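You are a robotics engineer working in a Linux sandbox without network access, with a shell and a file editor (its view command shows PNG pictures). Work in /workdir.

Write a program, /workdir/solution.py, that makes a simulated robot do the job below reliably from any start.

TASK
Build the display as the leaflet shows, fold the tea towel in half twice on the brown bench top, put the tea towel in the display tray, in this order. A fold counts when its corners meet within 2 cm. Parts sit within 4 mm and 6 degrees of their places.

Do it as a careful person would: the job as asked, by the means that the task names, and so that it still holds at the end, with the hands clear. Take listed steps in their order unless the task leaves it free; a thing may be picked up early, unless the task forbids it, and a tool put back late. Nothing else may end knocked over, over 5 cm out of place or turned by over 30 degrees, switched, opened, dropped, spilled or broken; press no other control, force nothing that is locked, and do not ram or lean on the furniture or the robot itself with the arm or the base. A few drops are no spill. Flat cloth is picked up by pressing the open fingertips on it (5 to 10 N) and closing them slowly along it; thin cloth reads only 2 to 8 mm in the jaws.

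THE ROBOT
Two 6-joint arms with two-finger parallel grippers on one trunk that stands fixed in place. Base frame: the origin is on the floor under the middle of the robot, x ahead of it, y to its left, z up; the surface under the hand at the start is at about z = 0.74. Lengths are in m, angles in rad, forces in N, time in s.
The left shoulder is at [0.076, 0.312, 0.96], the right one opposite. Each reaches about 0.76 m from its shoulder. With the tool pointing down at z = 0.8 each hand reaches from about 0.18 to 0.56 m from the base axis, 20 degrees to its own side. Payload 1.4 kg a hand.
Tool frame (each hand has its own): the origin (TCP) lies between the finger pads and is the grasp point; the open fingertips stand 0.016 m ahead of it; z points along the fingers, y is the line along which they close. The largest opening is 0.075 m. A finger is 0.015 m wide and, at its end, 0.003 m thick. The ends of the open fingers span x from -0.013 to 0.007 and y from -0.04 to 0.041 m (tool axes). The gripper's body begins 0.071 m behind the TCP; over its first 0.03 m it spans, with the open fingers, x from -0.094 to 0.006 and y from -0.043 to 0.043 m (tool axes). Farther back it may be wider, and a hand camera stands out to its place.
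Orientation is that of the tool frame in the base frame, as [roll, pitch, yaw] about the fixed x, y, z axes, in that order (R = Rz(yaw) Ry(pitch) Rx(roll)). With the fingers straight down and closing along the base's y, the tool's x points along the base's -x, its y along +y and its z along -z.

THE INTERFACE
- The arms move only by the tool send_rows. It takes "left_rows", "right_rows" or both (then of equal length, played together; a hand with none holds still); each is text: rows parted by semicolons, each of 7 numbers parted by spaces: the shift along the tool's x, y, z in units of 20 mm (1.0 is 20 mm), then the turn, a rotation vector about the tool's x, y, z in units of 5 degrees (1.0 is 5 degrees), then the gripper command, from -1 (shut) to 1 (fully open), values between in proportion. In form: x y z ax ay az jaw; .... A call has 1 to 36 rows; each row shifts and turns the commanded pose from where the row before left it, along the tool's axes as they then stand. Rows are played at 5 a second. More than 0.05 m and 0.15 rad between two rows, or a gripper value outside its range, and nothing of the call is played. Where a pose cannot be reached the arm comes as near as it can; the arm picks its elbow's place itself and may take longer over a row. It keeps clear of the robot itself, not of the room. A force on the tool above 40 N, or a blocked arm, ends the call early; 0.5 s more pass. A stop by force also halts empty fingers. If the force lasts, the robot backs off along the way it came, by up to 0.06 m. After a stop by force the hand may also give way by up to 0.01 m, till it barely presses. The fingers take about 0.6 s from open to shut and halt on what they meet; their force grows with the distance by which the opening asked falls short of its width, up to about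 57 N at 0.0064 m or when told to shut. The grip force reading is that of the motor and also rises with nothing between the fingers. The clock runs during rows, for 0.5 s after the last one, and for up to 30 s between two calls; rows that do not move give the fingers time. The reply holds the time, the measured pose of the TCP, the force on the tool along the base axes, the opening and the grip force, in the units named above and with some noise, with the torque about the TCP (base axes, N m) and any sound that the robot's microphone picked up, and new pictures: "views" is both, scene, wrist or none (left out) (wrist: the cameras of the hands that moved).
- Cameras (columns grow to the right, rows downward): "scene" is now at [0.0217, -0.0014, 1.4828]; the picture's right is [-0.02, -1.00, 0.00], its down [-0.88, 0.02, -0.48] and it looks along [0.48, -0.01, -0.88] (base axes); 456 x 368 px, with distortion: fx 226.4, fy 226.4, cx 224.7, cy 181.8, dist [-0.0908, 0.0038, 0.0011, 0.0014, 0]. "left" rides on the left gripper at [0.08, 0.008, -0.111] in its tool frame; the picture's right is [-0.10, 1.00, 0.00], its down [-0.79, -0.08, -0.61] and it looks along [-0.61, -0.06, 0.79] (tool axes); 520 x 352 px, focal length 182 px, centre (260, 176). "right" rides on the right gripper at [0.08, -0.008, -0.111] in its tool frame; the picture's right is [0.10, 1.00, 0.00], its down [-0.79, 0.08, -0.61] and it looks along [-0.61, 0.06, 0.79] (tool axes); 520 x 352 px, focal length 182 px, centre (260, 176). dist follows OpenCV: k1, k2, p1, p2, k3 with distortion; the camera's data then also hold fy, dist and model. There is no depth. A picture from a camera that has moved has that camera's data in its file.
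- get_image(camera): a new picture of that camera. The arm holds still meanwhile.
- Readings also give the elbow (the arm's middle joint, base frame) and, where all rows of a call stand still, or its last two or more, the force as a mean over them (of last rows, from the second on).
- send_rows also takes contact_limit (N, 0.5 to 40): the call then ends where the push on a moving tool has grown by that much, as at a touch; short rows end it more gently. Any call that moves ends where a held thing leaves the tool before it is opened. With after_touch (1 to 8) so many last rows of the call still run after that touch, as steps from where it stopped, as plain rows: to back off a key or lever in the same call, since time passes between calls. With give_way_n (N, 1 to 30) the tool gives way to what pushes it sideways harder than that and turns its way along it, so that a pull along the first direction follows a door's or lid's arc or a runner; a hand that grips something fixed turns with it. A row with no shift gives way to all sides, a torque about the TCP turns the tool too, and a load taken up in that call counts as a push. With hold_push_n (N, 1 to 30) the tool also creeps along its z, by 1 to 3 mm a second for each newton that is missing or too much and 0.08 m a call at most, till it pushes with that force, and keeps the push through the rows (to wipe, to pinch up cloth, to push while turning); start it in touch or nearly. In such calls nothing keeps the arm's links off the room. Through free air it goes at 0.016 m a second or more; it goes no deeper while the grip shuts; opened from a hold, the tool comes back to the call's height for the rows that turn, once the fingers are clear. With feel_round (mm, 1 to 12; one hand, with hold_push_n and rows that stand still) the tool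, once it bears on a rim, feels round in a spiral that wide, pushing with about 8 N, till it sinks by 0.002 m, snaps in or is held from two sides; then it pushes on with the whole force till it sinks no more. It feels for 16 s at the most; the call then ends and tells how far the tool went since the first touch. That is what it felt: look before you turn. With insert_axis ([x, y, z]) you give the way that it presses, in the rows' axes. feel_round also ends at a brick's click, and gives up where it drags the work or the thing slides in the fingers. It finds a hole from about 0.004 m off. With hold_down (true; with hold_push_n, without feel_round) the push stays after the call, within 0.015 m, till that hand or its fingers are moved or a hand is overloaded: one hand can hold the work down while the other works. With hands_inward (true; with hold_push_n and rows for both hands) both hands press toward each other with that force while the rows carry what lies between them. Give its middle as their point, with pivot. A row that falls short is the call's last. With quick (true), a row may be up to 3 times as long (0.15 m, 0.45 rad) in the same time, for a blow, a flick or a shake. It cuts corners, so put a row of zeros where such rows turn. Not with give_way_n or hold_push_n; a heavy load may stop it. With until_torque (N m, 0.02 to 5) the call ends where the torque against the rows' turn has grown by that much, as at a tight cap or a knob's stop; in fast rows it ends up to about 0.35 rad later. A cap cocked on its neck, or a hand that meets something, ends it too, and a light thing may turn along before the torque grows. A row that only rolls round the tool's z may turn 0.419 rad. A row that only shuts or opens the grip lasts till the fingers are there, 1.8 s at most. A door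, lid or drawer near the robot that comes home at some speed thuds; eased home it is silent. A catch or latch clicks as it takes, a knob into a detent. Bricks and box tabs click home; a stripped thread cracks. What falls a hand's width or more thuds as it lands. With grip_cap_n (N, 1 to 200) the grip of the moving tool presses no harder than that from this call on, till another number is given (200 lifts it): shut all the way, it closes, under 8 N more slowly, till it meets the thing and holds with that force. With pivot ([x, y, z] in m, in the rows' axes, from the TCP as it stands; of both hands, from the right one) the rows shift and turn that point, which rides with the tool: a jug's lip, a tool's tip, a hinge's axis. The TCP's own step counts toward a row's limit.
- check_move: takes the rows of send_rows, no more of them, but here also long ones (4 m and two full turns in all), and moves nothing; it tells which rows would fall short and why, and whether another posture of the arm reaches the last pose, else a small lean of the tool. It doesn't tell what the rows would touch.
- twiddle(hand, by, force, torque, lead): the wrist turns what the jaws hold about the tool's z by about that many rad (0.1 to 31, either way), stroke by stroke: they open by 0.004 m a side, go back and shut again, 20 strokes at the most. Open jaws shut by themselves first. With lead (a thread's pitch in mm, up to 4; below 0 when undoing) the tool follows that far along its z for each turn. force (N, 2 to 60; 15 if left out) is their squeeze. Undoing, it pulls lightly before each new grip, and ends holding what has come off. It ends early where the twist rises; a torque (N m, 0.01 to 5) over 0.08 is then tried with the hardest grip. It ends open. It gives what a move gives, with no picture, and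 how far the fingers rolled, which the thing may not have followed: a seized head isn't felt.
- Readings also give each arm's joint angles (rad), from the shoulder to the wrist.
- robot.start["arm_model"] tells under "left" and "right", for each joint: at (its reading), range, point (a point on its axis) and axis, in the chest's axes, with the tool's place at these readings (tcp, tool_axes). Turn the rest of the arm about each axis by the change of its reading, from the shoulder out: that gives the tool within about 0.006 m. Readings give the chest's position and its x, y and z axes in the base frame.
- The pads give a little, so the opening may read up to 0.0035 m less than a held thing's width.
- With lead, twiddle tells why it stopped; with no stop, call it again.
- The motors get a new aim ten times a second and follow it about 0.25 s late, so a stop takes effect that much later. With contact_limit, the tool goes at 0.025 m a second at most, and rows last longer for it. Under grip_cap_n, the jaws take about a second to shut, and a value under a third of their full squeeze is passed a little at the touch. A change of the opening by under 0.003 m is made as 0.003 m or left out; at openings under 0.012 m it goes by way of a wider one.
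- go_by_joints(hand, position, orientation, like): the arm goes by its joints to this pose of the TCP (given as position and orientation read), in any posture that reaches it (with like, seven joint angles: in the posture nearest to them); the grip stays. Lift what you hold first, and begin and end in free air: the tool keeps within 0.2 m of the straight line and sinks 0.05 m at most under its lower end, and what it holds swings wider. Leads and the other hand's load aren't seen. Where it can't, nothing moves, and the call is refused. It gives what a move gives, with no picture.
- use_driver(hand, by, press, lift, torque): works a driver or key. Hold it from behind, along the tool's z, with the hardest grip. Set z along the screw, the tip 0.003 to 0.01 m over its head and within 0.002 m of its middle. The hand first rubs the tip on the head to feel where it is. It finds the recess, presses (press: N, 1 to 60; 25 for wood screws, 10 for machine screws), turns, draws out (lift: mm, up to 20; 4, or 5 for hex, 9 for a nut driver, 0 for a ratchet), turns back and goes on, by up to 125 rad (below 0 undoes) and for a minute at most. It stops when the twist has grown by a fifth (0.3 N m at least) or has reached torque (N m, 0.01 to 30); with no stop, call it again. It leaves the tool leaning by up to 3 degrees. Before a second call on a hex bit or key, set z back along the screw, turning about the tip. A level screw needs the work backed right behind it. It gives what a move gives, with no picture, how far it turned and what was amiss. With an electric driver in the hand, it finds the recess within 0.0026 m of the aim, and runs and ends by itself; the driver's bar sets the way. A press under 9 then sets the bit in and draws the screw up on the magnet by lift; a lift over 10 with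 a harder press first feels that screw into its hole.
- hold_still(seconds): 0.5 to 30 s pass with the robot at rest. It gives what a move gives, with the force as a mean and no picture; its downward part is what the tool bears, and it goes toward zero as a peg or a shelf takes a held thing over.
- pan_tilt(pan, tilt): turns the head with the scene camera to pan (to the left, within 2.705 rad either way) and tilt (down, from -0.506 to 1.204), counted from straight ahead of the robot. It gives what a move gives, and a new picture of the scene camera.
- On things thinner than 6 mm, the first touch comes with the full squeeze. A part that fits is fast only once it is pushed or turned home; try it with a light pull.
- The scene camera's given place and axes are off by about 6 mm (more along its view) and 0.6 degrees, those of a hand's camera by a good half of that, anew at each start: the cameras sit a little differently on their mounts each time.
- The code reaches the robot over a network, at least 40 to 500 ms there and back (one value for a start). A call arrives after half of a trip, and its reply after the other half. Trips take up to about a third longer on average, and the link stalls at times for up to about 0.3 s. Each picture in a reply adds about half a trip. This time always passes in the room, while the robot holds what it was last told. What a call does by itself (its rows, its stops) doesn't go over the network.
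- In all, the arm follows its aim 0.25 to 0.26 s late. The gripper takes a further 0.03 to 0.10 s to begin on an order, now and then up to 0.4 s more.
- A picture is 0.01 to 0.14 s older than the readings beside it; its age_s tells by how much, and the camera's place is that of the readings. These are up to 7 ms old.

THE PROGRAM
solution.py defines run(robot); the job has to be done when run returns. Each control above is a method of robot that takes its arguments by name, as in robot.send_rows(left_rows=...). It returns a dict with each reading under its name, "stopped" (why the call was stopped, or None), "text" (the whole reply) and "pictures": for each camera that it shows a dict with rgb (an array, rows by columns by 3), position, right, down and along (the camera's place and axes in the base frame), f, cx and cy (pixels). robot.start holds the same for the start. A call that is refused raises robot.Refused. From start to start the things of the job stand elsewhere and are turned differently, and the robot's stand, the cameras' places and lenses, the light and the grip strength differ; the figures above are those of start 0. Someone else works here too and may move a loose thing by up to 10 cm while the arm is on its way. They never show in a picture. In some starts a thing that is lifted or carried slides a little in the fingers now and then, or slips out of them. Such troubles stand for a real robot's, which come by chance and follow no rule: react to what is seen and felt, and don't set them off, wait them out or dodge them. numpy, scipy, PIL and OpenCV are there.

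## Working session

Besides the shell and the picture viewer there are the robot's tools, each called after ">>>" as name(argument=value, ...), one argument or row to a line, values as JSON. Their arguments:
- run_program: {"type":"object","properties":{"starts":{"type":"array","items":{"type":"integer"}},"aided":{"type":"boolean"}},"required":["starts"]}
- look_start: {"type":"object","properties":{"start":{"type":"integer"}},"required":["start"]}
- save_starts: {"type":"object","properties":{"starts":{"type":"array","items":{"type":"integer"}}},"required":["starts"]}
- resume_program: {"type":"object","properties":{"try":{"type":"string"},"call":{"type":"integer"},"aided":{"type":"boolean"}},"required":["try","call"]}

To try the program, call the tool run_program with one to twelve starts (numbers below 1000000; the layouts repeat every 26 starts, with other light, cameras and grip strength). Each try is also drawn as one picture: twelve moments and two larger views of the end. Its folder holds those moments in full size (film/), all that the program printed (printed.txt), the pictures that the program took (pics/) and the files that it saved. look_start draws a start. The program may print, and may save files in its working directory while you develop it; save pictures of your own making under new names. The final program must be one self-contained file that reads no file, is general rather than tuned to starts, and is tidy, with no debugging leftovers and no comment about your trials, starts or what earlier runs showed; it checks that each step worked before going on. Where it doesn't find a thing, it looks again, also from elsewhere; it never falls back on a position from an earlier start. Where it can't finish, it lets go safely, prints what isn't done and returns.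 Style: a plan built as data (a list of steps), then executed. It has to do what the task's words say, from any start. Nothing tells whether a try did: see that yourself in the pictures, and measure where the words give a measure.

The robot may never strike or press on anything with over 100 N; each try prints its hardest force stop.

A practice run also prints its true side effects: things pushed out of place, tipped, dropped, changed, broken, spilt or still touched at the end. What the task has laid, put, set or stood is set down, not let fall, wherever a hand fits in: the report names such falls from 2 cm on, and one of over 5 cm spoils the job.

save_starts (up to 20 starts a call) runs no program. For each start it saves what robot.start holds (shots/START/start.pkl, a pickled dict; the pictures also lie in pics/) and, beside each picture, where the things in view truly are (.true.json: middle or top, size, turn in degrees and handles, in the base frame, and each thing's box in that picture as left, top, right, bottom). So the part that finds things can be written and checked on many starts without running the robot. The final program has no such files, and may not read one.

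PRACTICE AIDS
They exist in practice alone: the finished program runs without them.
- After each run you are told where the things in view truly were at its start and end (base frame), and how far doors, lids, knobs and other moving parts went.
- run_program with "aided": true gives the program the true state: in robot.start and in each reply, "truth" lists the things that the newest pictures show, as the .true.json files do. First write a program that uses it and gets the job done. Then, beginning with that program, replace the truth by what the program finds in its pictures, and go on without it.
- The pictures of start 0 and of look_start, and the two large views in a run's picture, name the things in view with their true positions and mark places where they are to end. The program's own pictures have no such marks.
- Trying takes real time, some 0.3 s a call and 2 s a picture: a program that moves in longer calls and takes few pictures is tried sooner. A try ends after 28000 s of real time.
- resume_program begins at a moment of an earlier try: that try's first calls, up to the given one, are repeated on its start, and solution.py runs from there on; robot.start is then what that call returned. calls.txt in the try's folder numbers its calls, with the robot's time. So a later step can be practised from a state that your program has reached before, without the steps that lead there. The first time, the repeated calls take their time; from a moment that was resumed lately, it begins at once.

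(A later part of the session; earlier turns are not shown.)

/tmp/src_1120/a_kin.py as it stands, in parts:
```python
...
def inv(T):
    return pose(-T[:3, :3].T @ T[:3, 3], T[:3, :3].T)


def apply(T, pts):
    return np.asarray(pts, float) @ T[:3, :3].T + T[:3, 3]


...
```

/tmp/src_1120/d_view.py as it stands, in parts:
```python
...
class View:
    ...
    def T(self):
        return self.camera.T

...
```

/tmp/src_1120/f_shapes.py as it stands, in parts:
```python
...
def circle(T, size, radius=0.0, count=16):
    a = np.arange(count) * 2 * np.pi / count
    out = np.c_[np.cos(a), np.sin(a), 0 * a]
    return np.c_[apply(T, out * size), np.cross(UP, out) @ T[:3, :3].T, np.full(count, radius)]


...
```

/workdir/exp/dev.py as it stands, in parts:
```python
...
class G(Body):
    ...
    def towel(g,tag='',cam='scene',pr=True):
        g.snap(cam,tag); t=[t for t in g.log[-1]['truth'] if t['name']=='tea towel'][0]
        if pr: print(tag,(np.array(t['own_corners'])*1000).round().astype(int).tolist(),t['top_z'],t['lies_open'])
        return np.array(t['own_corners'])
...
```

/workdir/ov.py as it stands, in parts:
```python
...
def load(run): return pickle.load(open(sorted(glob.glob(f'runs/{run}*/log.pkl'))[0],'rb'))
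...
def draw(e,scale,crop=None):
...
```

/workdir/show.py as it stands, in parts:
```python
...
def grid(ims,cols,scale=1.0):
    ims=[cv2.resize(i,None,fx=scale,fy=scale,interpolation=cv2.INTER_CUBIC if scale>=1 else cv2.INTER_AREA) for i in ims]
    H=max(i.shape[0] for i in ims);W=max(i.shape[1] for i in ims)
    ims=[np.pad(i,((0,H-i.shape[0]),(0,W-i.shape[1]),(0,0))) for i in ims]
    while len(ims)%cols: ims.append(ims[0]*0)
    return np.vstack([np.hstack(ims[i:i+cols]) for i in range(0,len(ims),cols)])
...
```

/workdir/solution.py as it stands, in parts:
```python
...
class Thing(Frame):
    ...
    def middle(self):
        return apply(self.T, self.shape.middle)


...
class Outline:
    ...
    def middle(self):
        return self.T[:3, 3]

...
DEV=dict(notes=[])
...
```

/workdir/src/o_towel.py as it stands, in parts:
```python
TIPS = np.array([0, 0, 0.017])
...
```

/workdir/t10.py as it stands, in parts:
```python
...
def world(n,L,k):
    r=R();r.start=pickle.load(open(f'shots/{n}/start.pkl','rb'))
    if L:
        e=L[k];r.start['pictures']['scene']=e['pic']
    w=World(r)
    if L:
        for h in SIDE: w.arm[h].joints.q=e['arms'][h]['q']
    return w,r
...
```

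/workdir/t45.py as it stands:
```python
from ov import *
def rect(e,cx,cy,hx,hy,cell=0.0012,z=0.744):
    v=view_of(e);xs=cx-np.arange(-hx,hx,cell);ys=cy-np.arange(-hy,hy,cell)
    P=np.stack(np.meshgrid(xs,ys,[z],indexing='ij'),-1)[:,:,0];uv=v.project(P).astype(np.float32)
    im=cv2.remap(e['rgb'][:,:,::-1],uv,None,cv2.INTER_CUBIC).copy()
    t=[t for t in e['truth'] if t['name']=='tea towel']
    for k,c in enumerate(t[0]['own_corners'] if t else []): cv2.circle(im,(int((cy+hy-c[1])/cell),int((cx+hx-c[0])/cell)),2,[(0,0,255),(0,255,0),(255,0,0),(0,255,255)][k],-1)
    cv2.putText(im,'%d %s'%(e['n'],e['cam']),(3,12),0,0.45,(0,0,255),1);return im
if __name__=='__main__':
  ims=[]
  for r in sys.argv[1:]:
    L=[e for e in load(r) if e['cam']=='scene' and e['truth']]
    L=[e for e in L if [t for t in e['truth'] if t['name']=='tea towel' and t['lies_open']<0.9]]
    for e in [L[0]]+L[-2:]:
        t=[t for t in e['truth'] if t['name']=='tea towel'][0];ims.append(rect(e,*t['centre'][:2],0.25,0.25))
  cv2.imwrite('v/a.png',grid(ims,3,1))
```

```bash
cd /workdir && cat > t48.py <<'E'
from ov import *
os.environ['RAW']='1'
ims=[]
for r in sys.argv[1:]:
    L=[e for e in load(r) if e['notes'] and isinstance(e['notes'][-1],tuple) and e['notes'][-1][0]>=1]
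    k=[i for i,e in enumerate(L) if e['notes'][-1][1]=='down' and e['cam']=='left' and (i<2 or L[i-1]['notes'][-1][1]!='down')][-1];L=L[k:]
    for e in L:
        f,tag,cr,go=e['notes'][-1];F=inv(cr if tag in ('down','shut',0,1) else go)
        t=[t for t in e['truth'] if t['name']=='tea towel'][0];C=(apply(F,t['own_corners'])*1000).astype(int)
        if e is L[0]: cam='right' if apply(cr,C[0]/1000)[1]<cr[1,3] else 'left'
        if e['cam']=='left' and tag in eval(os.environ.get('TAGS',"('down','shut')")): print(r[4:],'%5s'%tag,*[(apply(F@T,TIPS)*1000).round().astype(int) for h,(T,w) in e['tools'].items()],'w%d'%(e['tools'][cam][1]*1000),'|',*C)
    pick=lambda tag,cam:[e for e in L if e['notes'][-1][1]==tag and e['cam']==cam]
    ims+=[draw(e,1.3,(160,130,360,280)) for e in [pick('down',cam)[0],pick('down',cam)[-1],pick('shut',cam)[0],pick(0,cam)[0],pick(2,cam)[0],pick(6,cam)[0]]]
cv2.imwrite('v/a.png',grid(ims,6,1))
E
python3 t48.py 035_start0 035_start9 035_start35 035_start61 035_start52 035_start87
```

```text
start0  down [  0 -89   3] [-2 94  6] w74 | [155 119   3] [-161  103    7] [-166  101    1] [149 115   1]
start0  down [  1 -89   3] [-3 94  6] w20 | [127 120   3] [-135  105    6] [-138  103    1] [121 117   1]
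start0  down [  2 -89   3] [-3 93  6] w14 | [122 124   3] [-133  110    6] [-133  108    1] [118 119   1]
start0  down [  2 -88   3] [-5 92  6] w5 | [119 125   3] [-130  114    6] [-124  115    1] [112 121   1]
start0  shut [  1 -87   3] [-6 91  6] w3 | [120 122   3] [-130  110    6] [-124  111    1] [112 119   1]
start9  down [ -2 -86   4] [ 2 92  4] w74 | [-163  109    1] [151  96   1] [157  95   2] [-158  109    2]
start9  shut [ -3 -84   4] [ 5 90  4] w3 | [-154   98    1] [119 106   1] [122 107   3] [-112  110    1]
start35  down [  1 -91   4] [ 1 89  5] w75 | [ 182 -100    1] [-134 -112    1] [-134 -114    3] [ 182 -102    3]
start35  down [ -4 -92   5] [ 2 86  7] w17 | [ 155 -104    1] [-111 -111    1] [-108 -113    2] [ 150 -107    2]
start35  shut [ -4 -92   5] [ 1 84  8] w13 | [156 -96   1] [-110 -111    1] [-108 -113    2] [ 148 -101    2]
start61  down [  1 -87   4] [  1 101   2] w74 | [-160  111    1] [156  96   1] [157  95   2] [-158  109    3]
start61  down [  1 -86   4] [ -4 102   1] w56 | [-156  108    1] [154  96   1] [147  98   3] [-154  106    3]
start61  down [ -2 -86   4] [ -7 102   1] w29 | [-148  108    1] [150  90   1] [131  98   3] [-144  107    3]
start61  down [ -5 -85   4] [-11 102   1] w16 | [-146  107    1] [151  88   1] [132  96   3] [-141  105    3]
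start61  shut [ -3 -85   4] [ -8 102   1] w4 | [-146  108    1] [150  88   1] [128  97   3] [-141  104    3]
start52  down [  0 -86   1] [  2 104   4] w74 | [-163  108    1] [154  99   1] [158  98   3] [-158  111    2]
start52  down [  0 -87   1] [ -2 104   4] w44 | [-155  105    1] [150  95   1] [138 101   3] [-147  109    2]
start52  down [  0 -87   1] [ -3 104   3] w34 | [-153  103    1] [149  91   1] [133 100   3] [-145  107    2]
start52  down [  0 -86   1] [ -7 103   3] w18 | [-153   98    1] [151  86   1] [127 100   1] [-141  102    2]
start52  shut [ -3 -85   1] [ -9 102   3] w4 | [-146   92    1] [152  86   1] [126 102   2] [-122  103    1]
start87  down [ -2 -86   4] [ -1 102   3] w74 | [-159  110    1] [156  95   1] [157  95   3] [-158  111    3]
start87  down [ -1 -85   4] [-10 102   2] w19 | [-145  104    1] [156  85   1] [129  98   3] [-141  105    3]
start87  shut [ -1 -84   3] [ -8 102   2] w4 | [-145   92    1] [156  84   1] [130  98   3] [-141   95    2]
```

View /workdir/v/a.png

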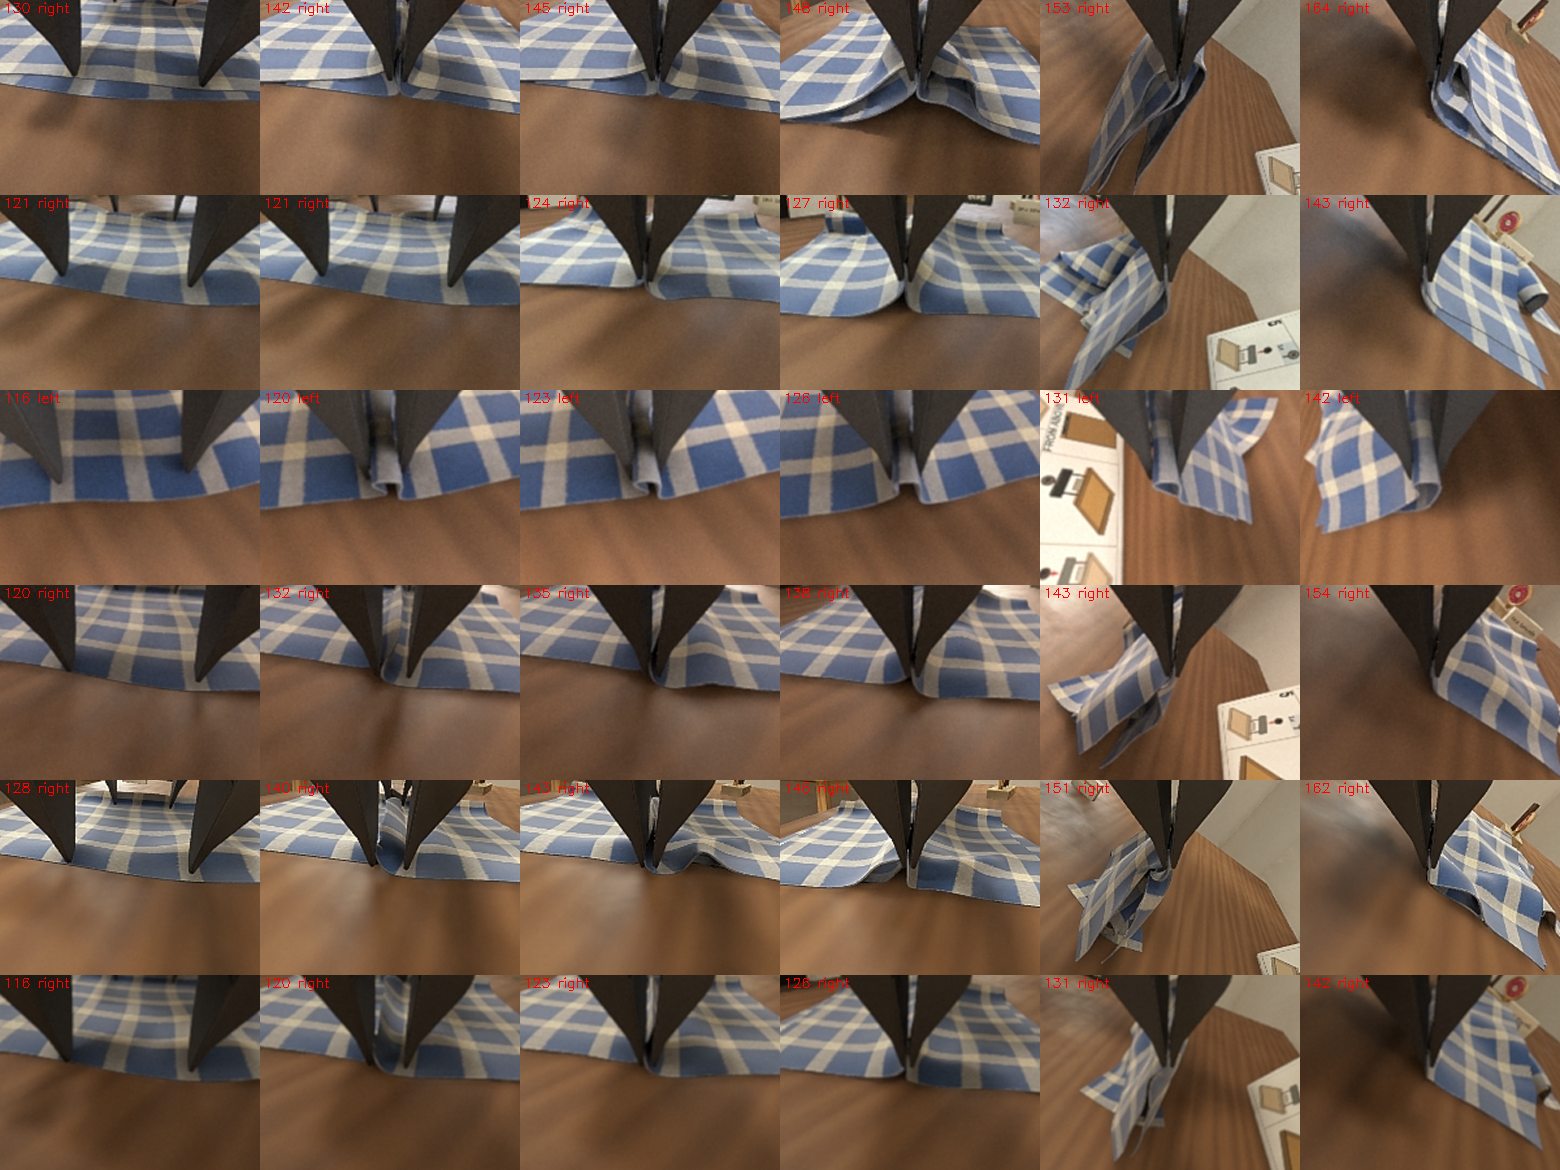

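```bash
cd /workdir && cat > t49.py <<'E'
from t45 import *
ims=[]
for r in sys.argv[1:]:
    L=[e for e in load(r) if e['cam']=='scene' and e['truth'] and e['n']>45 and max(T[2,3] for T,w in e['tools'].values())>1.05]
    for e in L[-5:]:
        t=[t for t in e['truth'] if t['name']=='tea towel']
        if not t: continue
        cx,cy=t[0]['centre'][:2];im=rect(e,cx,cy,0.26,0.26,0.0017)
        for c in e['towel']: cv2.circle(im,(int((cy+.26-c[1])/.0017),int((cx+.26-c[0])/.0017)),4,(255,0,255),1)
        ims.append(im)
cv2.imwrite('v/a.png',grid(ims,5,1))
E
python3 t49.py 035_start35 035_start26 035_start78 035_start0
```

```text
(no output)
```

View /workdir/v/a.png

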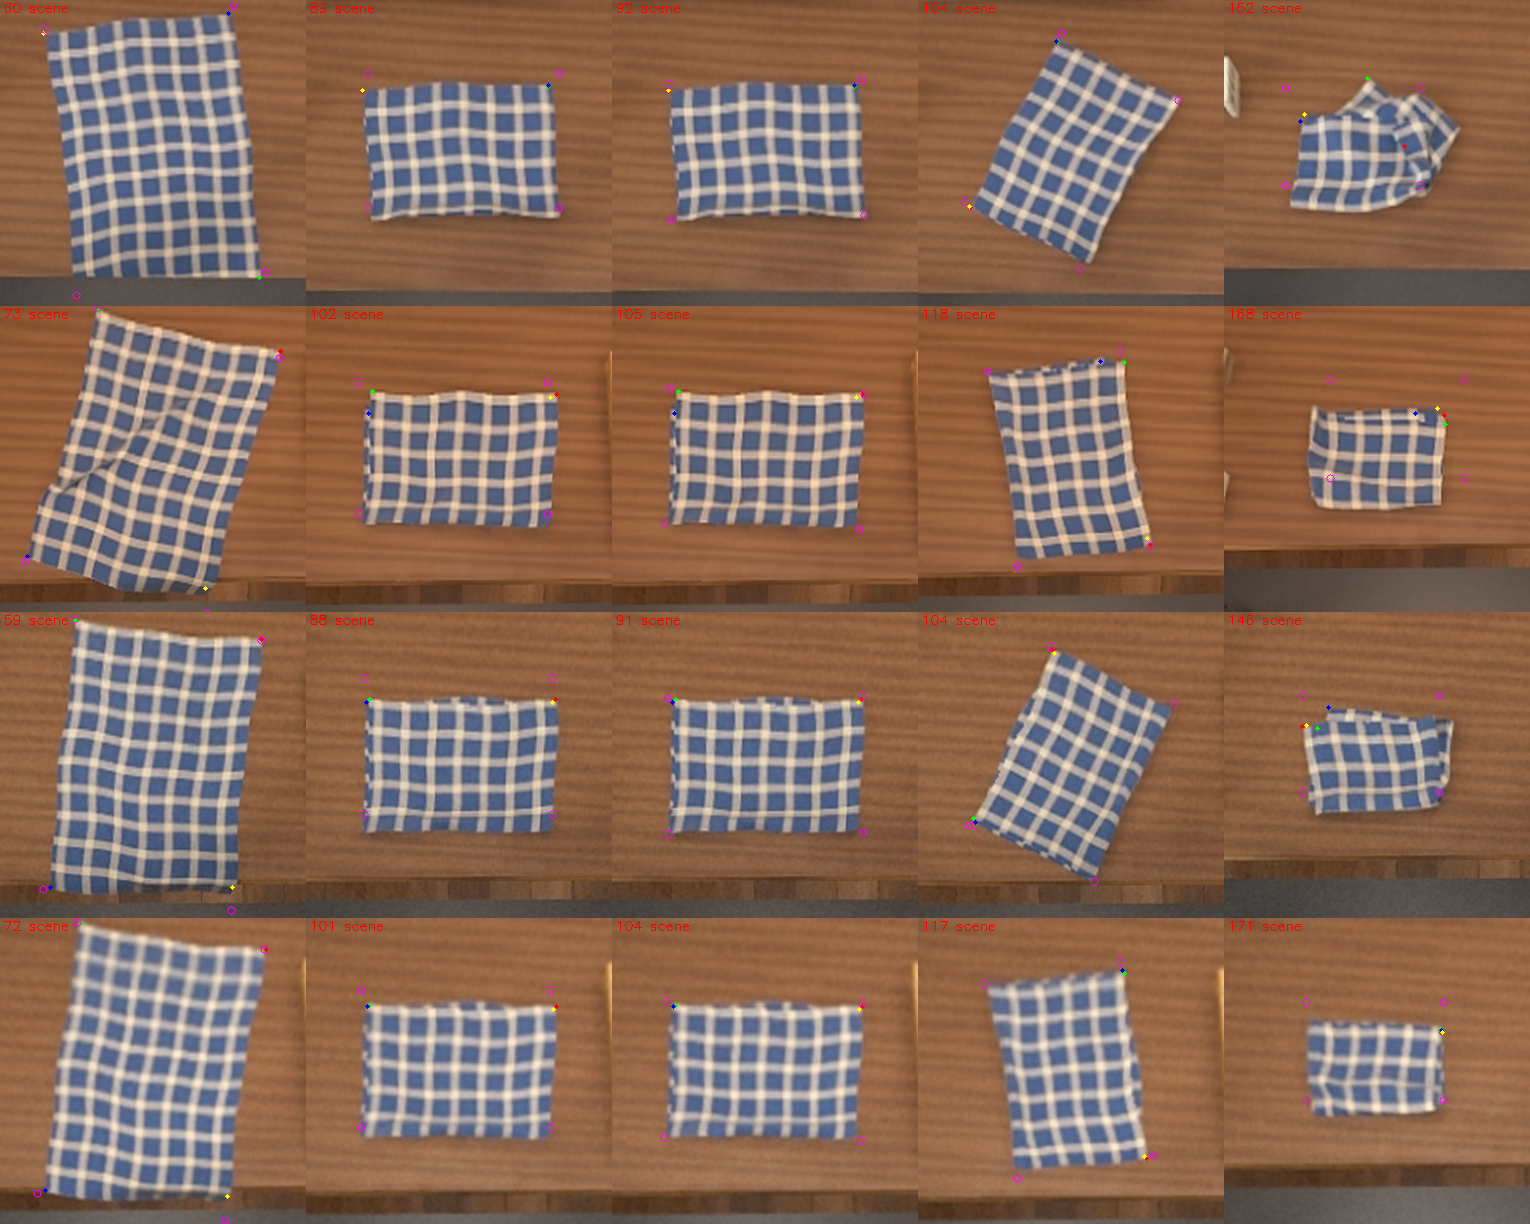

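```bash
cd /workdir && cat lib.py && cat > t50.py <<'E'
from ov import *
import solution as S,glob
S.DEV['spy']=None
class U(pickle.Unpickler):
    def persistent_load(s,k): return getattr(S,k,None)
    def find_class(s,m,n): return getattr(S,n) if hasattr(S,n) and m not in('numpy','builtins') and not m.startswith('numpy') else super().find_class(m,n)
def states(run):
    for f in sorted(glob.glob(f'runs/{run}/state_*.pkl'),key=lambda f:int(f.split('_')[-1][:-4])): yield (int(f.split('_')[-1][:-4]),*U(open(f,'rb')).load())
if __name__=='__main__':
  for r in sys.argv[1:]:
    print(r,[(k,job.world.stripes.round(),job.world.towel.size.round(3),job.world.towel.middle[:2].round(3)) for n,job,k in states(r) if k in(2,14)])
E
python3 t50.py 035_start35 035_start9 035_start61 035_start0; sed -n 1,111p src/k_survey.py
```

```text
import glob,pickle,json,sys
for _f in sorted(glob.glob('/workdir/src/*.py')): exec(compile(open(_f).read(),_f,'exec'))
from show import grid
np.set_printoptions(precision=3,suppress=True,linewidth=180)
def wire(v,solids,scale=2,flip=True,col=(0,255,0)):
    im=cv2.resize(v.rgb[:,:,::-1].astype(np.uint8),None,fx=scale,fy=scale,interpolation=cv2.INTER_CUBIC)
    for s,T in solids:
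        P=apply(inv(v.T)@T,s.skin);P=P[P[:,2]>0.01]
        if len(P)<3: continue
        uv=np.clip((v.pixels(P)+0.5)*scale-0.5,-5000,5000)
        cv2.polylines(im,[cv2.convexHull(np.rint(uv).astype(np.int32))],True,col,1)
    return im[::-1,::-1].copy() if flip else im
def load_state(run,n):
    names={k:v for k,v in globals().items() if isinstance(v,(type,Shape))};names['spy']=None
    class U(pickle.Unpickler):
        def persistent_load(s,k): return names[k]
    return U(open(glob.glob(f'/workdir/runs/{run}*/state_{n}.pkl')[0],'rb')).load()
def who(job,side,q,ignore=()):
    arm=job.arm[side];o=job.arm[OTHER[side]];mine=arm.solids(q,arm.width);held=[s for t in job.held(side) for s in placed(t.shape.solids,arm.tool_at(q)@t.local)]
    groups={t.name:t.solids for t in job.world.things if t not in job.held(side) and t not in ignore};groups.update(bench=BENCH,beam=BEAM,other=o.solids(o.q,o.width))
    out={k:round(clearance(mine[:-1]+held,g),4) for k,g in groups.items()};out['self']=round(clearance(mine[:-3]+held,mine[-1:]),4)
    return {k:float(v) for k,v in out.items() if v<0.03}
035_start35 [(2, array([1., 1.]), array([0.465, 0.312]), array([0.353, 0.058])), (14, array([ 1., -1.]), array([0.328, 0.23 ]), array([0.43, 0.  ]))]
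035_start9 [(2, array([ 1., -1.]), array([0.468, 0.316]), array([0.354, 0.068])), (14, array([-1., -1.]), array([0.332, 0.231]), array([0.43, 0.  ]))]
035_start61 [(2, array([ 1., -1.]), array([0.472, 0.32 ]), array([0.352, 0.064])), (14, array([-1., -1.]), array([0.33 , 0.229]), array([0.43, 0.  ]))]
035_start0 [(2, array([ 1., -1.]), array([0.469, 0.331]), array([0.445, 0.126])), (14, array([1., 1.]), array([0.333, 0.234]), array([0.434, 0.   ]))]


CALIBRATION_VIEWS = [(0.3, 0, 0.6), (0.27, 0.9, 0.35), (0.27, 0, -0.15), (0.27, -0.9, 0.35), (0.24, 0, 0.2)]
BLOCK_PLACES = (0.05, -0.06, -0.015)


class Surveyor(Mover):
    """Looks for things and keeps track of them."""

    def look(self, camera, things):
        """Takes a picture and returns those of the things that it confirms."""
        view = self.world.picture(camera)
        return [thing for thing in things if self.world.see(view, thing)]

    def calibrate_cameras(self):
        self.rig.set_jaws({side: OPENING for side in SIDE})
        for side in SIDE:
            self.park(side)
            for turn in (0.3, -0.6, 0.9, None):
                if self.world.sight_fingertips(side):
                    break
                if turn is None:
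                    raise Trouble(f"the {side} fingertips cannot be made out")
                self.go(side, self.arm[side].tool @ pose(R=rx(turn * 0.5) @ ry(0.1)))

    def fill_block(self, view):
        """Tells the block's ends apart by the hoop, and puts the hoop and the posts in their holes."""
        world, block = self.world, self.world.block
        scores = [rate(view, HOOP, block.T @ pose([s * BLOCK_PLACES[0], 0, 0.004]), np.zeros((1, 6)), [], 1.2)[0]
                  for s in (1, -1)]
        if scores[1] > scores[0]:
            block.reset(None, block.T @ pose(R=rz(np.pi)), STANDING)
        for thing, x in zip([world.hoop, *world.posts], BLOCK_PLACES):
            thing.put(block, block.T @ pose([x, 0, 0.004]), SEATED, SEATED)

    def find_missing(self, view):
        world = self.world
        if world.towel is None and not world.find_towel(view):
            return
        middle = world.towel.middle
        if not world.leaflet.known:
            behind = lattice((0.28, 0.46), (-0.08, 0.08), (0.133, 0.133), (3, 3, 1)) + middle
            world.find(view, world.leaflet, middle, 1.0, seeds=behind)
        for thing in (world.tray, world.block, world.sign, world.label):
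            if not thing.known and world.find(view, thing, middle, 0.72) and thing is world.block:
                self.fill_block(view)
        if world.tray.known:
            world.orient_tray(view)

    def missing(self):
        return [thing.name for thing in self.world.things[1:] if not thing.known] + ["towel"] * (self.world.towel is None)

    def survey(self):
        """Finds everything with the head, or else with the hands' cameras."""
        world = self.world
        for pan in (0.0, 0.3, -0.3):
            self.find_missing(world.turn_head(pan, 1.1))
            if not self.missing():
                break
        if pan:
            world.turn_head(0.0, 1.1)
        for side in SIDE:
            for y in (0.45, 0.25) if self.missing() else ():
                for T in self.viewpoints(side, np.array([0.45, -SIDE[side] * y, BENCH_Z]), [(0.42, 0, 0.3)]):
                    self.go(side, T)
                    self.find_missing(world.picture(side))
        if self.missing():
            raise Trouble("not found: " + ", ".join(self.missing()))

    def calibrate_arm(self, side):
        """Looks at the things on one side from several postures, which shows the joints' offsets."""
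        world = self.world
        things = [world.tray] if side == "right" else [world.block, world.sign, world.label, world.hoop, *world.posts]
        target = np.mean([thing.middle for thing in things[:4]], 0)
        good = 0
        for T in self.viewpoints(side, target, CALIBRATION_VIEWS):
            self.go(side, T)
            view = world.picture(side)
            seen = [thing for thing in things if world.see(view, thing)]
            good += bool(seen)
            if world.tray in seen:
                world.orient_tray(view)
        if good < 2:
            raise Trouble(f"the {side} camera recognises too little")

    def confirm(self, camera, thing):
        """Makes sure in a new picture that a thing is where it is believed, or finds it close by."""
        world, view = self.world, self.world.picture(camera)
        hosts = [thing]
        while isinstance(hosts[0].parent, Thing):
            hosts.insert(0, hosts[0].parent)
        seen = [world.see(view, host) for host in hosts]
        if seen[0] is False and hosts[0].parent is None and not seen[-1]:
            before = hosts[0].T
            if world.find(view, hosts[0], hosts[0].middle, 0.16):
                if hosts[0] is not world.tray and hosts[0].T[:3, 0] @ before[:3, 0] < 0:
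                    hosts[0].put(None, hosts[0].T @ pose(R=rz(np.pi)), STANDING, STANDING)
                seen = [world.see(view, host) for host in hosts]
        if seen[-1] is False:
            raise Trouble(f"the {thing.name} is not where it was")

    def locate(self, thing):
        """Makes sure with the head's camera, or else with a hand's, where a thing is."""
        try:
            self.confirm("scene", thing)
        except Trouble:
            side = "left" if thing.middle[1] > -0.1 else "right"
            self.make_way(OTHER[side], thing.middle)
            for T in islice(self.viewpoints(side, thing.middle, CALIBRATION_VIEWS), 1):
                self.go(side, T)
            self.confirm(side, thing)
```

```bash
cd /workdir && ls && wc -l src/*.py exp/*.py && cat src/o_towel.py
```

```text
cal1.pkl
cal2.pkl
dry.py
ed.py
exp
fit1.pkl
fit2.pkl
fit3_0.pkl
fit3_9.pkl
kin0.py
leaflets.pkl
lib.py
mk.py
mont.py
old
ov.py
pics
plot.py
runs
shots
show.py
sl.py
solution.py
src
start0
t1.py
t10.py
t11.py
t12.py
t13.py
t14.py
t15.py
t16.py
t17.py
t18.py
t19.py
t19b.py
t2.py
t20.py
t21.py
t22.py
t23.py
t24.py
t25.py
t26.py
t27.py
t28.py
t29.py
t3.py
t30.py
t31.py
t32.py
t33.py
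t34.py
t35.py
t36.py
t37.py
t38.py
t39.py
t4.py
t40.py
t41.py
t42.py
t43.py
t44.py
t45.py
t46.py
t47.py
t48.py
t49.py
t5.py
t50.py
t6.py
t7.py
t8.py
t9.py
v
zoom.py
   137 src/a_kin.py
    96 src/c_solid.py
   110 src/d_view.py
   125 src/e_belief.py
    89 src/f_shapes.py
   113 src/g_match.py
   213 src/h_rig.py
   272 src/i_world.py
   141 src/j_moves.py
   111 src/k_survey.py
    57 src/l_grasps.py
   136 src/m_hands.py
   285 src/n_display.py
   250 src/o_towel.py
    34 src/z_main.py
   102 exp/cal.py
    17 exp/cal3.py
    38 exp/cloth1.py
    19 exp/dev.py
    48 exp/dev2.py
    12 exp/e1.py
    21 exp/e2.py
    35 exp/e3.py
    26 exp/e4.py
    28 exp/e5.py
    30 exp/e6.py
    16 exp/e7.py
    28 exp/e8.py
    87 exp/harness.py
    12 exp/ins.py
    16 exp/ins2.py
    21 exp/ins3.py
    13 exp/ins4.py
    15 exp/ins5.py
    26 exp/ins6.py
     9 exp/stiff.py
    66 exp/under.py
  2854 total


TIPS = np.array([0, 0, 0.017])
PAR = dict(opening=0.06, force=8.0, lean=0.6, sweep=0.05, rows=12, inset=0.018, off=0.004, drag=5.0, apart=0.13, pull=0.002, carry=0.05, inset2=0.028, inset3=0.024, force2=8.0, upright=0.6, opening2=0.075, pace=0.005, clear=0.04, swing=0.6, bias=0.0, spot=(0.11, 0.11), spot2=(0.11, 0.06), pull2=0.002)
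TILTS = (0, -0.2, 0.15, -0.4, 0.3, 0.45, 0.58, 0.68, 0.75)


def touch_pose(along, heading, tilt):
    """A tool pose with the fingertips on the y axis of a frame on the bench."""
    return pose([0, along, 0.001 + 0.005 * abs(np.sin(tilt))], tool_axes(heading, tilt)) @ pose(-TIPS)


def footprint(T, size, height=0.01):
    return [(box(*size, 0, height), T)]


class Lay:
    """Lifting the towel by a crease and laying it down behind that; a crease's frame has its y along it."""

    def __init__(self, towel, goal, folds):
        self.goal, self.doubling = goal, folds < 2
        turns = [rz(np.pi * k) for k in (0, 1)] if self.doubling else [rz(np.pi / 2)]
        self.turn = pose(R=min(turns, key=lambda turn: (towel.T[:3, :3] @ turn)[0, 0]))
        self.loose = -round(self.turn[1, 1]) * (folds == 1)
        across, self.width = np.abs(self.turn[:2, :2] @ towel.size)
        self.opening = PAR["opening2" if folds else "opening"] if self.doubling else PAR["carry"]
        self.off = 0.0 if self.doubling else across / 2 - self.opening / 2 - PAR["off"]
        self.depth = across / 2 + self.off
        self.lean, self.sweep, self.clear = (PAR["lean"], PAR["sweep"], PAR["clear"]) if self.doubling else (0.0, 0.015, 0.045)
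        self.crease = towel.T @ self.turn @ pose([self.off, 0, 0])
        self.ends = {end: self.width / 2 for end in (1, -1)}
        for points in towel.seen:
            x, y, _ = apply(inv(self.crease), points).T
            near = y[(np.abs(x) < 0.04) & (np.abs(y) > 0.35 * self.width)]
            if len(near) > 4:
                self.ends[np.sign(near[0])] = np.median(np.abs(near))

    @property
    def result(self):
        return Outline(self.goal @ pose([-self.depth / 2, 0, 0], rz(-np.pi / 2)), (self.width, self.depth))

    @property
    def ground(self):
        """The part of the bench that the cloth passes over as it is laid."""
        return footprint(self.goal @ pose([-(self.depth + self.sweep - 0.02) / 2, 0, 0]), (self.depth + self.sweep, self.width), 0.15)

    def legs(self):
        length, lean, start = self.depth - self.opening / 2, ry(PAR["swing"]), self.crease
        run = length + self.sweep
        stops = [(start, 0.008), (shifted(start, UP * 0.03), 0.014), (start @ pose(UP * (length + self.clear), lean), 0.02),
                 (self.goal @ pose([-run, 0, length + self.clear], lean), 0.012),
                 (self.goal @ pose([0.02 - run, 0, length + 0.012], lean), 0.012),
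                 (self.goal @ pose([0.055 - length, 0, length - 0.03], lean), 0.012),
                 (self.goal @ pose([-0.03, 0, 0.05], lean), 0.012),
                 (self.goal @ pose([0, 0, 0.004 + 0.02 * self.lean], ry(self.lean)), 0)]
        return [line(A, B, stride, 0.08) for (A, stride), (B, _) in zip(stops, stops[1:])]

    def frames(self):
        return [self.crease] + [S for leg in self.legs() for S in leg[::-5][::-1]]


class Folder(Builder):
    """Folds the towel by lifting it along its middle and laying it down to one side."""

    folds = 0

    def view_towel(self):
        for side in SIDE:
            self.park(side)
        if not self.world.find_towel(self.world.picture("scene")):
            raise Trouble("the towel is not to be seen")

    def touches(self, frames, ends, headings, width):
        """How both hands best follow these frames: their poses there. `ends` gives, for each end of y, how far out
        the fingertips go and what a tilt costs."""
        way, choices = np.sign(frames[0][1, 1] + frames[-1][1, 1]), []
        tall = [s for thing in self.world.things if thing is not self.world.tray for s in thing.solids] + BEAM
        for side, s in SIDE.items():
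            arm, rated, (out, cost) = self.arm[side], [], ends[-s * way]
            for G, tilt in [(touch_pose(-s * way * out, s * way * heading, tilt), tilt) for heading in headings for tilt in TILTS]:
                poses = [shifted(frames[0] @ G, UP * 0.05), drawn_back(frames[-1] @ G, 0.05)] + [S @ G for S in frames]
                if all(arm.ease(T) > 0.08 * self.care for T in poses):
                    rated.append((min(0.3, *map(arm.ease, poses)) - cost * abs(tilt), G, poses))
            choices.append(rated)

        @cache
        def clear(k, j):
            side, poses = list(SIDE)[k], choices[k][j][2]
            return all(self.fits(side, T, tall, 0.02, 0, width=width)
                       and self.fits(side, T, self.world.tray.solids + BENCH, 0.004, 0, width=width / 3) for T in poses)

        for (i, left), (j, right) in sorted(product(*map(enumerate, choices)), key=lambda pair: -pair[0][1][0] - pair[1][1][0]):
            arms = ([arm.solids(arm.solve(T), width) for arm, T in zip(self.arm.values(), pair)] for pair in zip(left[2], right[2]))
            if all(clearance(*pair) > 0.012 + 0.012 * self.care for pair in arms) and clear(0, i) and clear(1, j):
                return {"left": left[1], "right": right[1]}
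        return None

    def best_of(self, options, what):
        """The first of the options, in order of cost, for which a way is found."""
        options = sorted(options, key=lambda option: option[0])
        for self.care in (1.0, 0.4):
            for _, plan, *arguments in options:
                found = plan(*arguments)
                if found:
                    return (*arguments, found)
        raise Trouble(f"no way to {what}")

    def others(self, *left_out):
        return [s for thing in self.world.things if thing not in left_out for s in thing.solids]

    def plan_lay(self, lay):
        if lay.off or clearance(lay.ground, self.others()) > 0.02 * self.care:
            insets = {0: (PAR["inset"], 0.3), 1: (PAR["inset2"], PAR["upright"]), -1: (PAR["inset3"], PAR["upright"])}
            ends = {end: (lay.ends[end] - insets[end * lay.loose][0], insets[end * lay.loose][1]) for end in (1, -1)}
            return self.touches(lay.frames(), ends, [np.pi / 2], lay.opening)

    def hover(self, frame, touches, width):
        self.rig.set_jaws({side: width for side in SIDE})
        for side, G in touches.items():
            self.go(side, shifted(frame @ G, UP * 0.05))

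    def centre_crease(self, lay, touches):
        """Moves a crease onto the towel's middle line, along which a stripe has its edge."""
        marks, stripe = [], self.world.stripes[0] * lay.turn[0, 0] * STRIPE / 2
        for side, G in touches.items():
            y = apply(G, TIPS)[1]
            seen = self.world.stripe(self.world.picture(side), lay.crease @ pose([0, y * 0.85, 0]))
            if seen is not None:
                marks.append(((seen - stripe + CHECK / 2) % CHECK - CHECK / 2, y * 0.85))
        if len(marks) == 2:
            slope, shift = np.polyfit(*np.array(marks).T[::-1], 1)
            lay.crease = lay.crease @ pose([shift - PAR["bias"] * lay.loose ** 2, 0, 0], rz(-slope))

    def come_down(self, poses):
        above = {side: shifted(T, UP * 0.015) for side, T in poses.items()}
        self.rig.follow({side: line(self.arm[side].tool, T, 0.012) for side, T in above.items()})
        self.rig.settle(above, 0.001, 3)
        self.rig.follow({side: [shifted(T, UP * z) for z in (0.01, 0.006, 0.003)] for side, T in poses.items()}, free=False)

    def bear_down(self, paths, force):
        self.rig.track({side: [self.arm[side].pressing(T, apply(T, TIPS), -UP * force * min(1, (k + 1) / 3))
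                               for k, T in enumerate(poses)] for side, poses in paths.items()}, free=False)

    def lift_off(self):
        self.rig.follow({side: line(arm.tool, drawn_back(arm.tool, 0.05), 0.01) for side, arm in self.arm.items()}, free=False)

    def pinch(self, poses, opening):
        """Presses the open fingertips on the towel and shuts them slowly."""
        for _ in range(5):
            self.bear_down({side: [T] * 3 for side, T in poses.items()}, PAR["force2" if self.folds else "force"])
            self.note("down")
            if self.rig.set_jaws({side: 0.0 for side in SIDE}, 1 + int(max(arm.width for arm in self.arm.values()) / PAR["pace"])):
                break
            for arm in self.arm.values():
                arm.jaw, arm.aim_known = jaw_for(arm.width - 0.002), True
        self.note("shut")
        if min(arm.width for arm in self.arm.values()) < 0.001:
            self.rig.set_jaws({side: opening for side in SIDE}, 6)
            self.lift_off()
            raise Trouble("the fingers have not caught the towel")

    def lay(self, lay, touches):
        self.hover(lay.crease, touches, lay.opening)
        if lay.doubling:
            self.centre_crease(lay, touches)
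        self.lay_now = lay
        poses = {side: lay.crease @ G for side, G in touches.items()}
        grips = {side: shifted(G, Y_AXIS * PAR["pull2" if self.folds else "pull"] * np.sign(G[1, 3])) for side, G in touches.items()}
        self.come_down(poses)
        self.pinch(poses, lay.opening)
        for k, leg in enumerate(lay.legs()):
            self.rig.follow({side: [S @ G for S in leg] for side, G in grips.items()}, free=False)
            self.note(k)
        self.rig.set_jaws({side: 0.024 if lay.lean else lay.opening for side in SIDE}, 4)
        self.note("open")
        self.lift_off()
        self.world.towel, self.folds = lay.result, self.folds + 1
        self.world.stripes = self.world.stripes @ lay.turn[:2, :2] @ rz(-np.pi / 2)[:2, :2]
        self.note("off")

    def note(self, tag):
        pass

    def fold(self, y):
        """Doubles the towel across the side that points more nearly away from the robot, and lays it about y."""
        self.view_towel()
        towel, near = self.world.towel, max(0.27, self.world.front + 0.03)
        options = [(dx + 2 * abs(dy) + 0.1 * abs(yaw), self.plan_lay, Lay(towel, pose([near + dx, y + dy, BENCH_Z], rz(np.pi + yaw)), self.folds))
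                   for dx in (0, 0.03, 0.06, 0.1) for dy in (0, -0.04, 0.04, -0.08, 0.08) for yaw in (0, -0.25, 0.25)]
        self.lay(*self.best_of(options, "fold the towel"))

    def plan_turn(self, goal, spot):
        towel = self.world.towel
        frames = [towel.T] + line(towel.T, goal, 0.05, 0.25)
        if all(clearance(footprint(T, towel.size), self.others()) > 0.015 * self.care for T in frames[1:]):
            across = pose(R=rz(heading_of(spot) - np.pi / 2))
            touches = self.touches([T @ across for T in frames], dict.fromkeys((1, -1), (np.hypot(*spot), 0.3)),
                                   np.radians(np.arange(0, 360, 45)), 0.0)
            return touches and {side: across @ G for side, G in touches.items()}

    def turn_towel(self):
        """Slides the towel round under the fingertips, so that both hands can reach the ends of its next crease."""
        self.view_towel()
        towel, front = self.world.towel, self.world.front
        options, (a, b) = [], PAR["spot2" if self.folds else "spot"]
        for yaw, x, y in product(np.radians([-180, -162, -18, 0, 18, 162]), max(0.33, front + towel.size[0] / 2 - 0.08) + np.arange(6) * 0.025,
                                 (-0.08, -0.04, 0, 0.04, 0.08)):
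            goal = pose([x, y, BENCH_Z], rz(yaw))
            overhang = max(0, front - Outline(goal, towel.size).corners[:, 0].min())
            half = blend(towel.T, goal, 0.5)
            spot = max(((a, b), (-a, b)), key=lambda spot: abs(half[1, :2] @ spot))
            options.append((2 * overhang + gap(towel.T, goal) @ np.array([0.5, 0.05]) + 2 * abs(y) + 4 * max(0, x - 0.43),
                            self.plan_turn, goal, spot))
        goal, _, touches = self.best_of(options, "turn the towel")
        self.hover(towel.T, touches, 0.0)
        self.come_down({side: towel.T @ G for side, G in touches.items()})
        frames = [towel.T] * 3 + line(towel.T, goal, 0.012, 0.07) + [goal]
        self.bear_down({side: [S @ G for S in frames] for side, G in touches.items()}, PAR["drag"])
        self.world.towel = Outline(goal, towel.size)
        self.note("turned")
        self.lift_off()

    def stow_lay(self, towel, tray):
        return Lay(towel, tray @ pose([0, -0.105, 0.005], rz(-np.pi / 2)), 2)

    def plan_stow(self, T):
        tray, towel = self.world.tray, self.world.towel
        before, tray.local = tray.local, T
        display = [s for thing in self.world.things if tray in (thing, thing.parent) for s in thing.solids]
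        standing = [s for thing in (self.world.leaflet, self.world.block) for s in thing.solids]
        found = clearance(display, standing + footprint(towel.T, towel.size)) > 0.012 and self.plan_lay(self.stow_lay(towel, T))
        tray.local = before
        return found

    def fetch_tray(self):
        """Brings the tray beside the folded towel, with the display on its far side."""
        self.view_towel()
        edge, near = self.world.towel.corners[:, 1].min(), max(0.36, self.world.front + 0.15)
        options = [(abs(dx - 0.02) + 2 * abs(dy - 0.015) + 0.1 * abs(yaw), self.plan_stow,
                    pose([near + dx, edge - 0.135 - dy, BENCH_Z], rz(yaw - np.pi / 2)))
                   for dx, dy, yaw in product((0, 0.02, 0.04, 0.06), (0, 0.015, 0.04), (-0.3, -0.15, 0, 0.15, 0.3))]
        self.move_tray(self.best_of(options, "set the tray beside the towel")[0])

    def stow_towel(self):
        self.view_towel()
        self.locate(self.world.tray)
        self.lay(*self.best_of([(0, self.plan_lay, self.stow_lay(self.world.towel, self.world.tray.T))], "lay the towel in the tray"))

    def waiting_place(self):
        return pose([max(0.36, self.world.front + 0.18), self.world.towel.corners[:, 1].min() - 0.27, BENCH_Z], rz(-np.pi / 2))
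```

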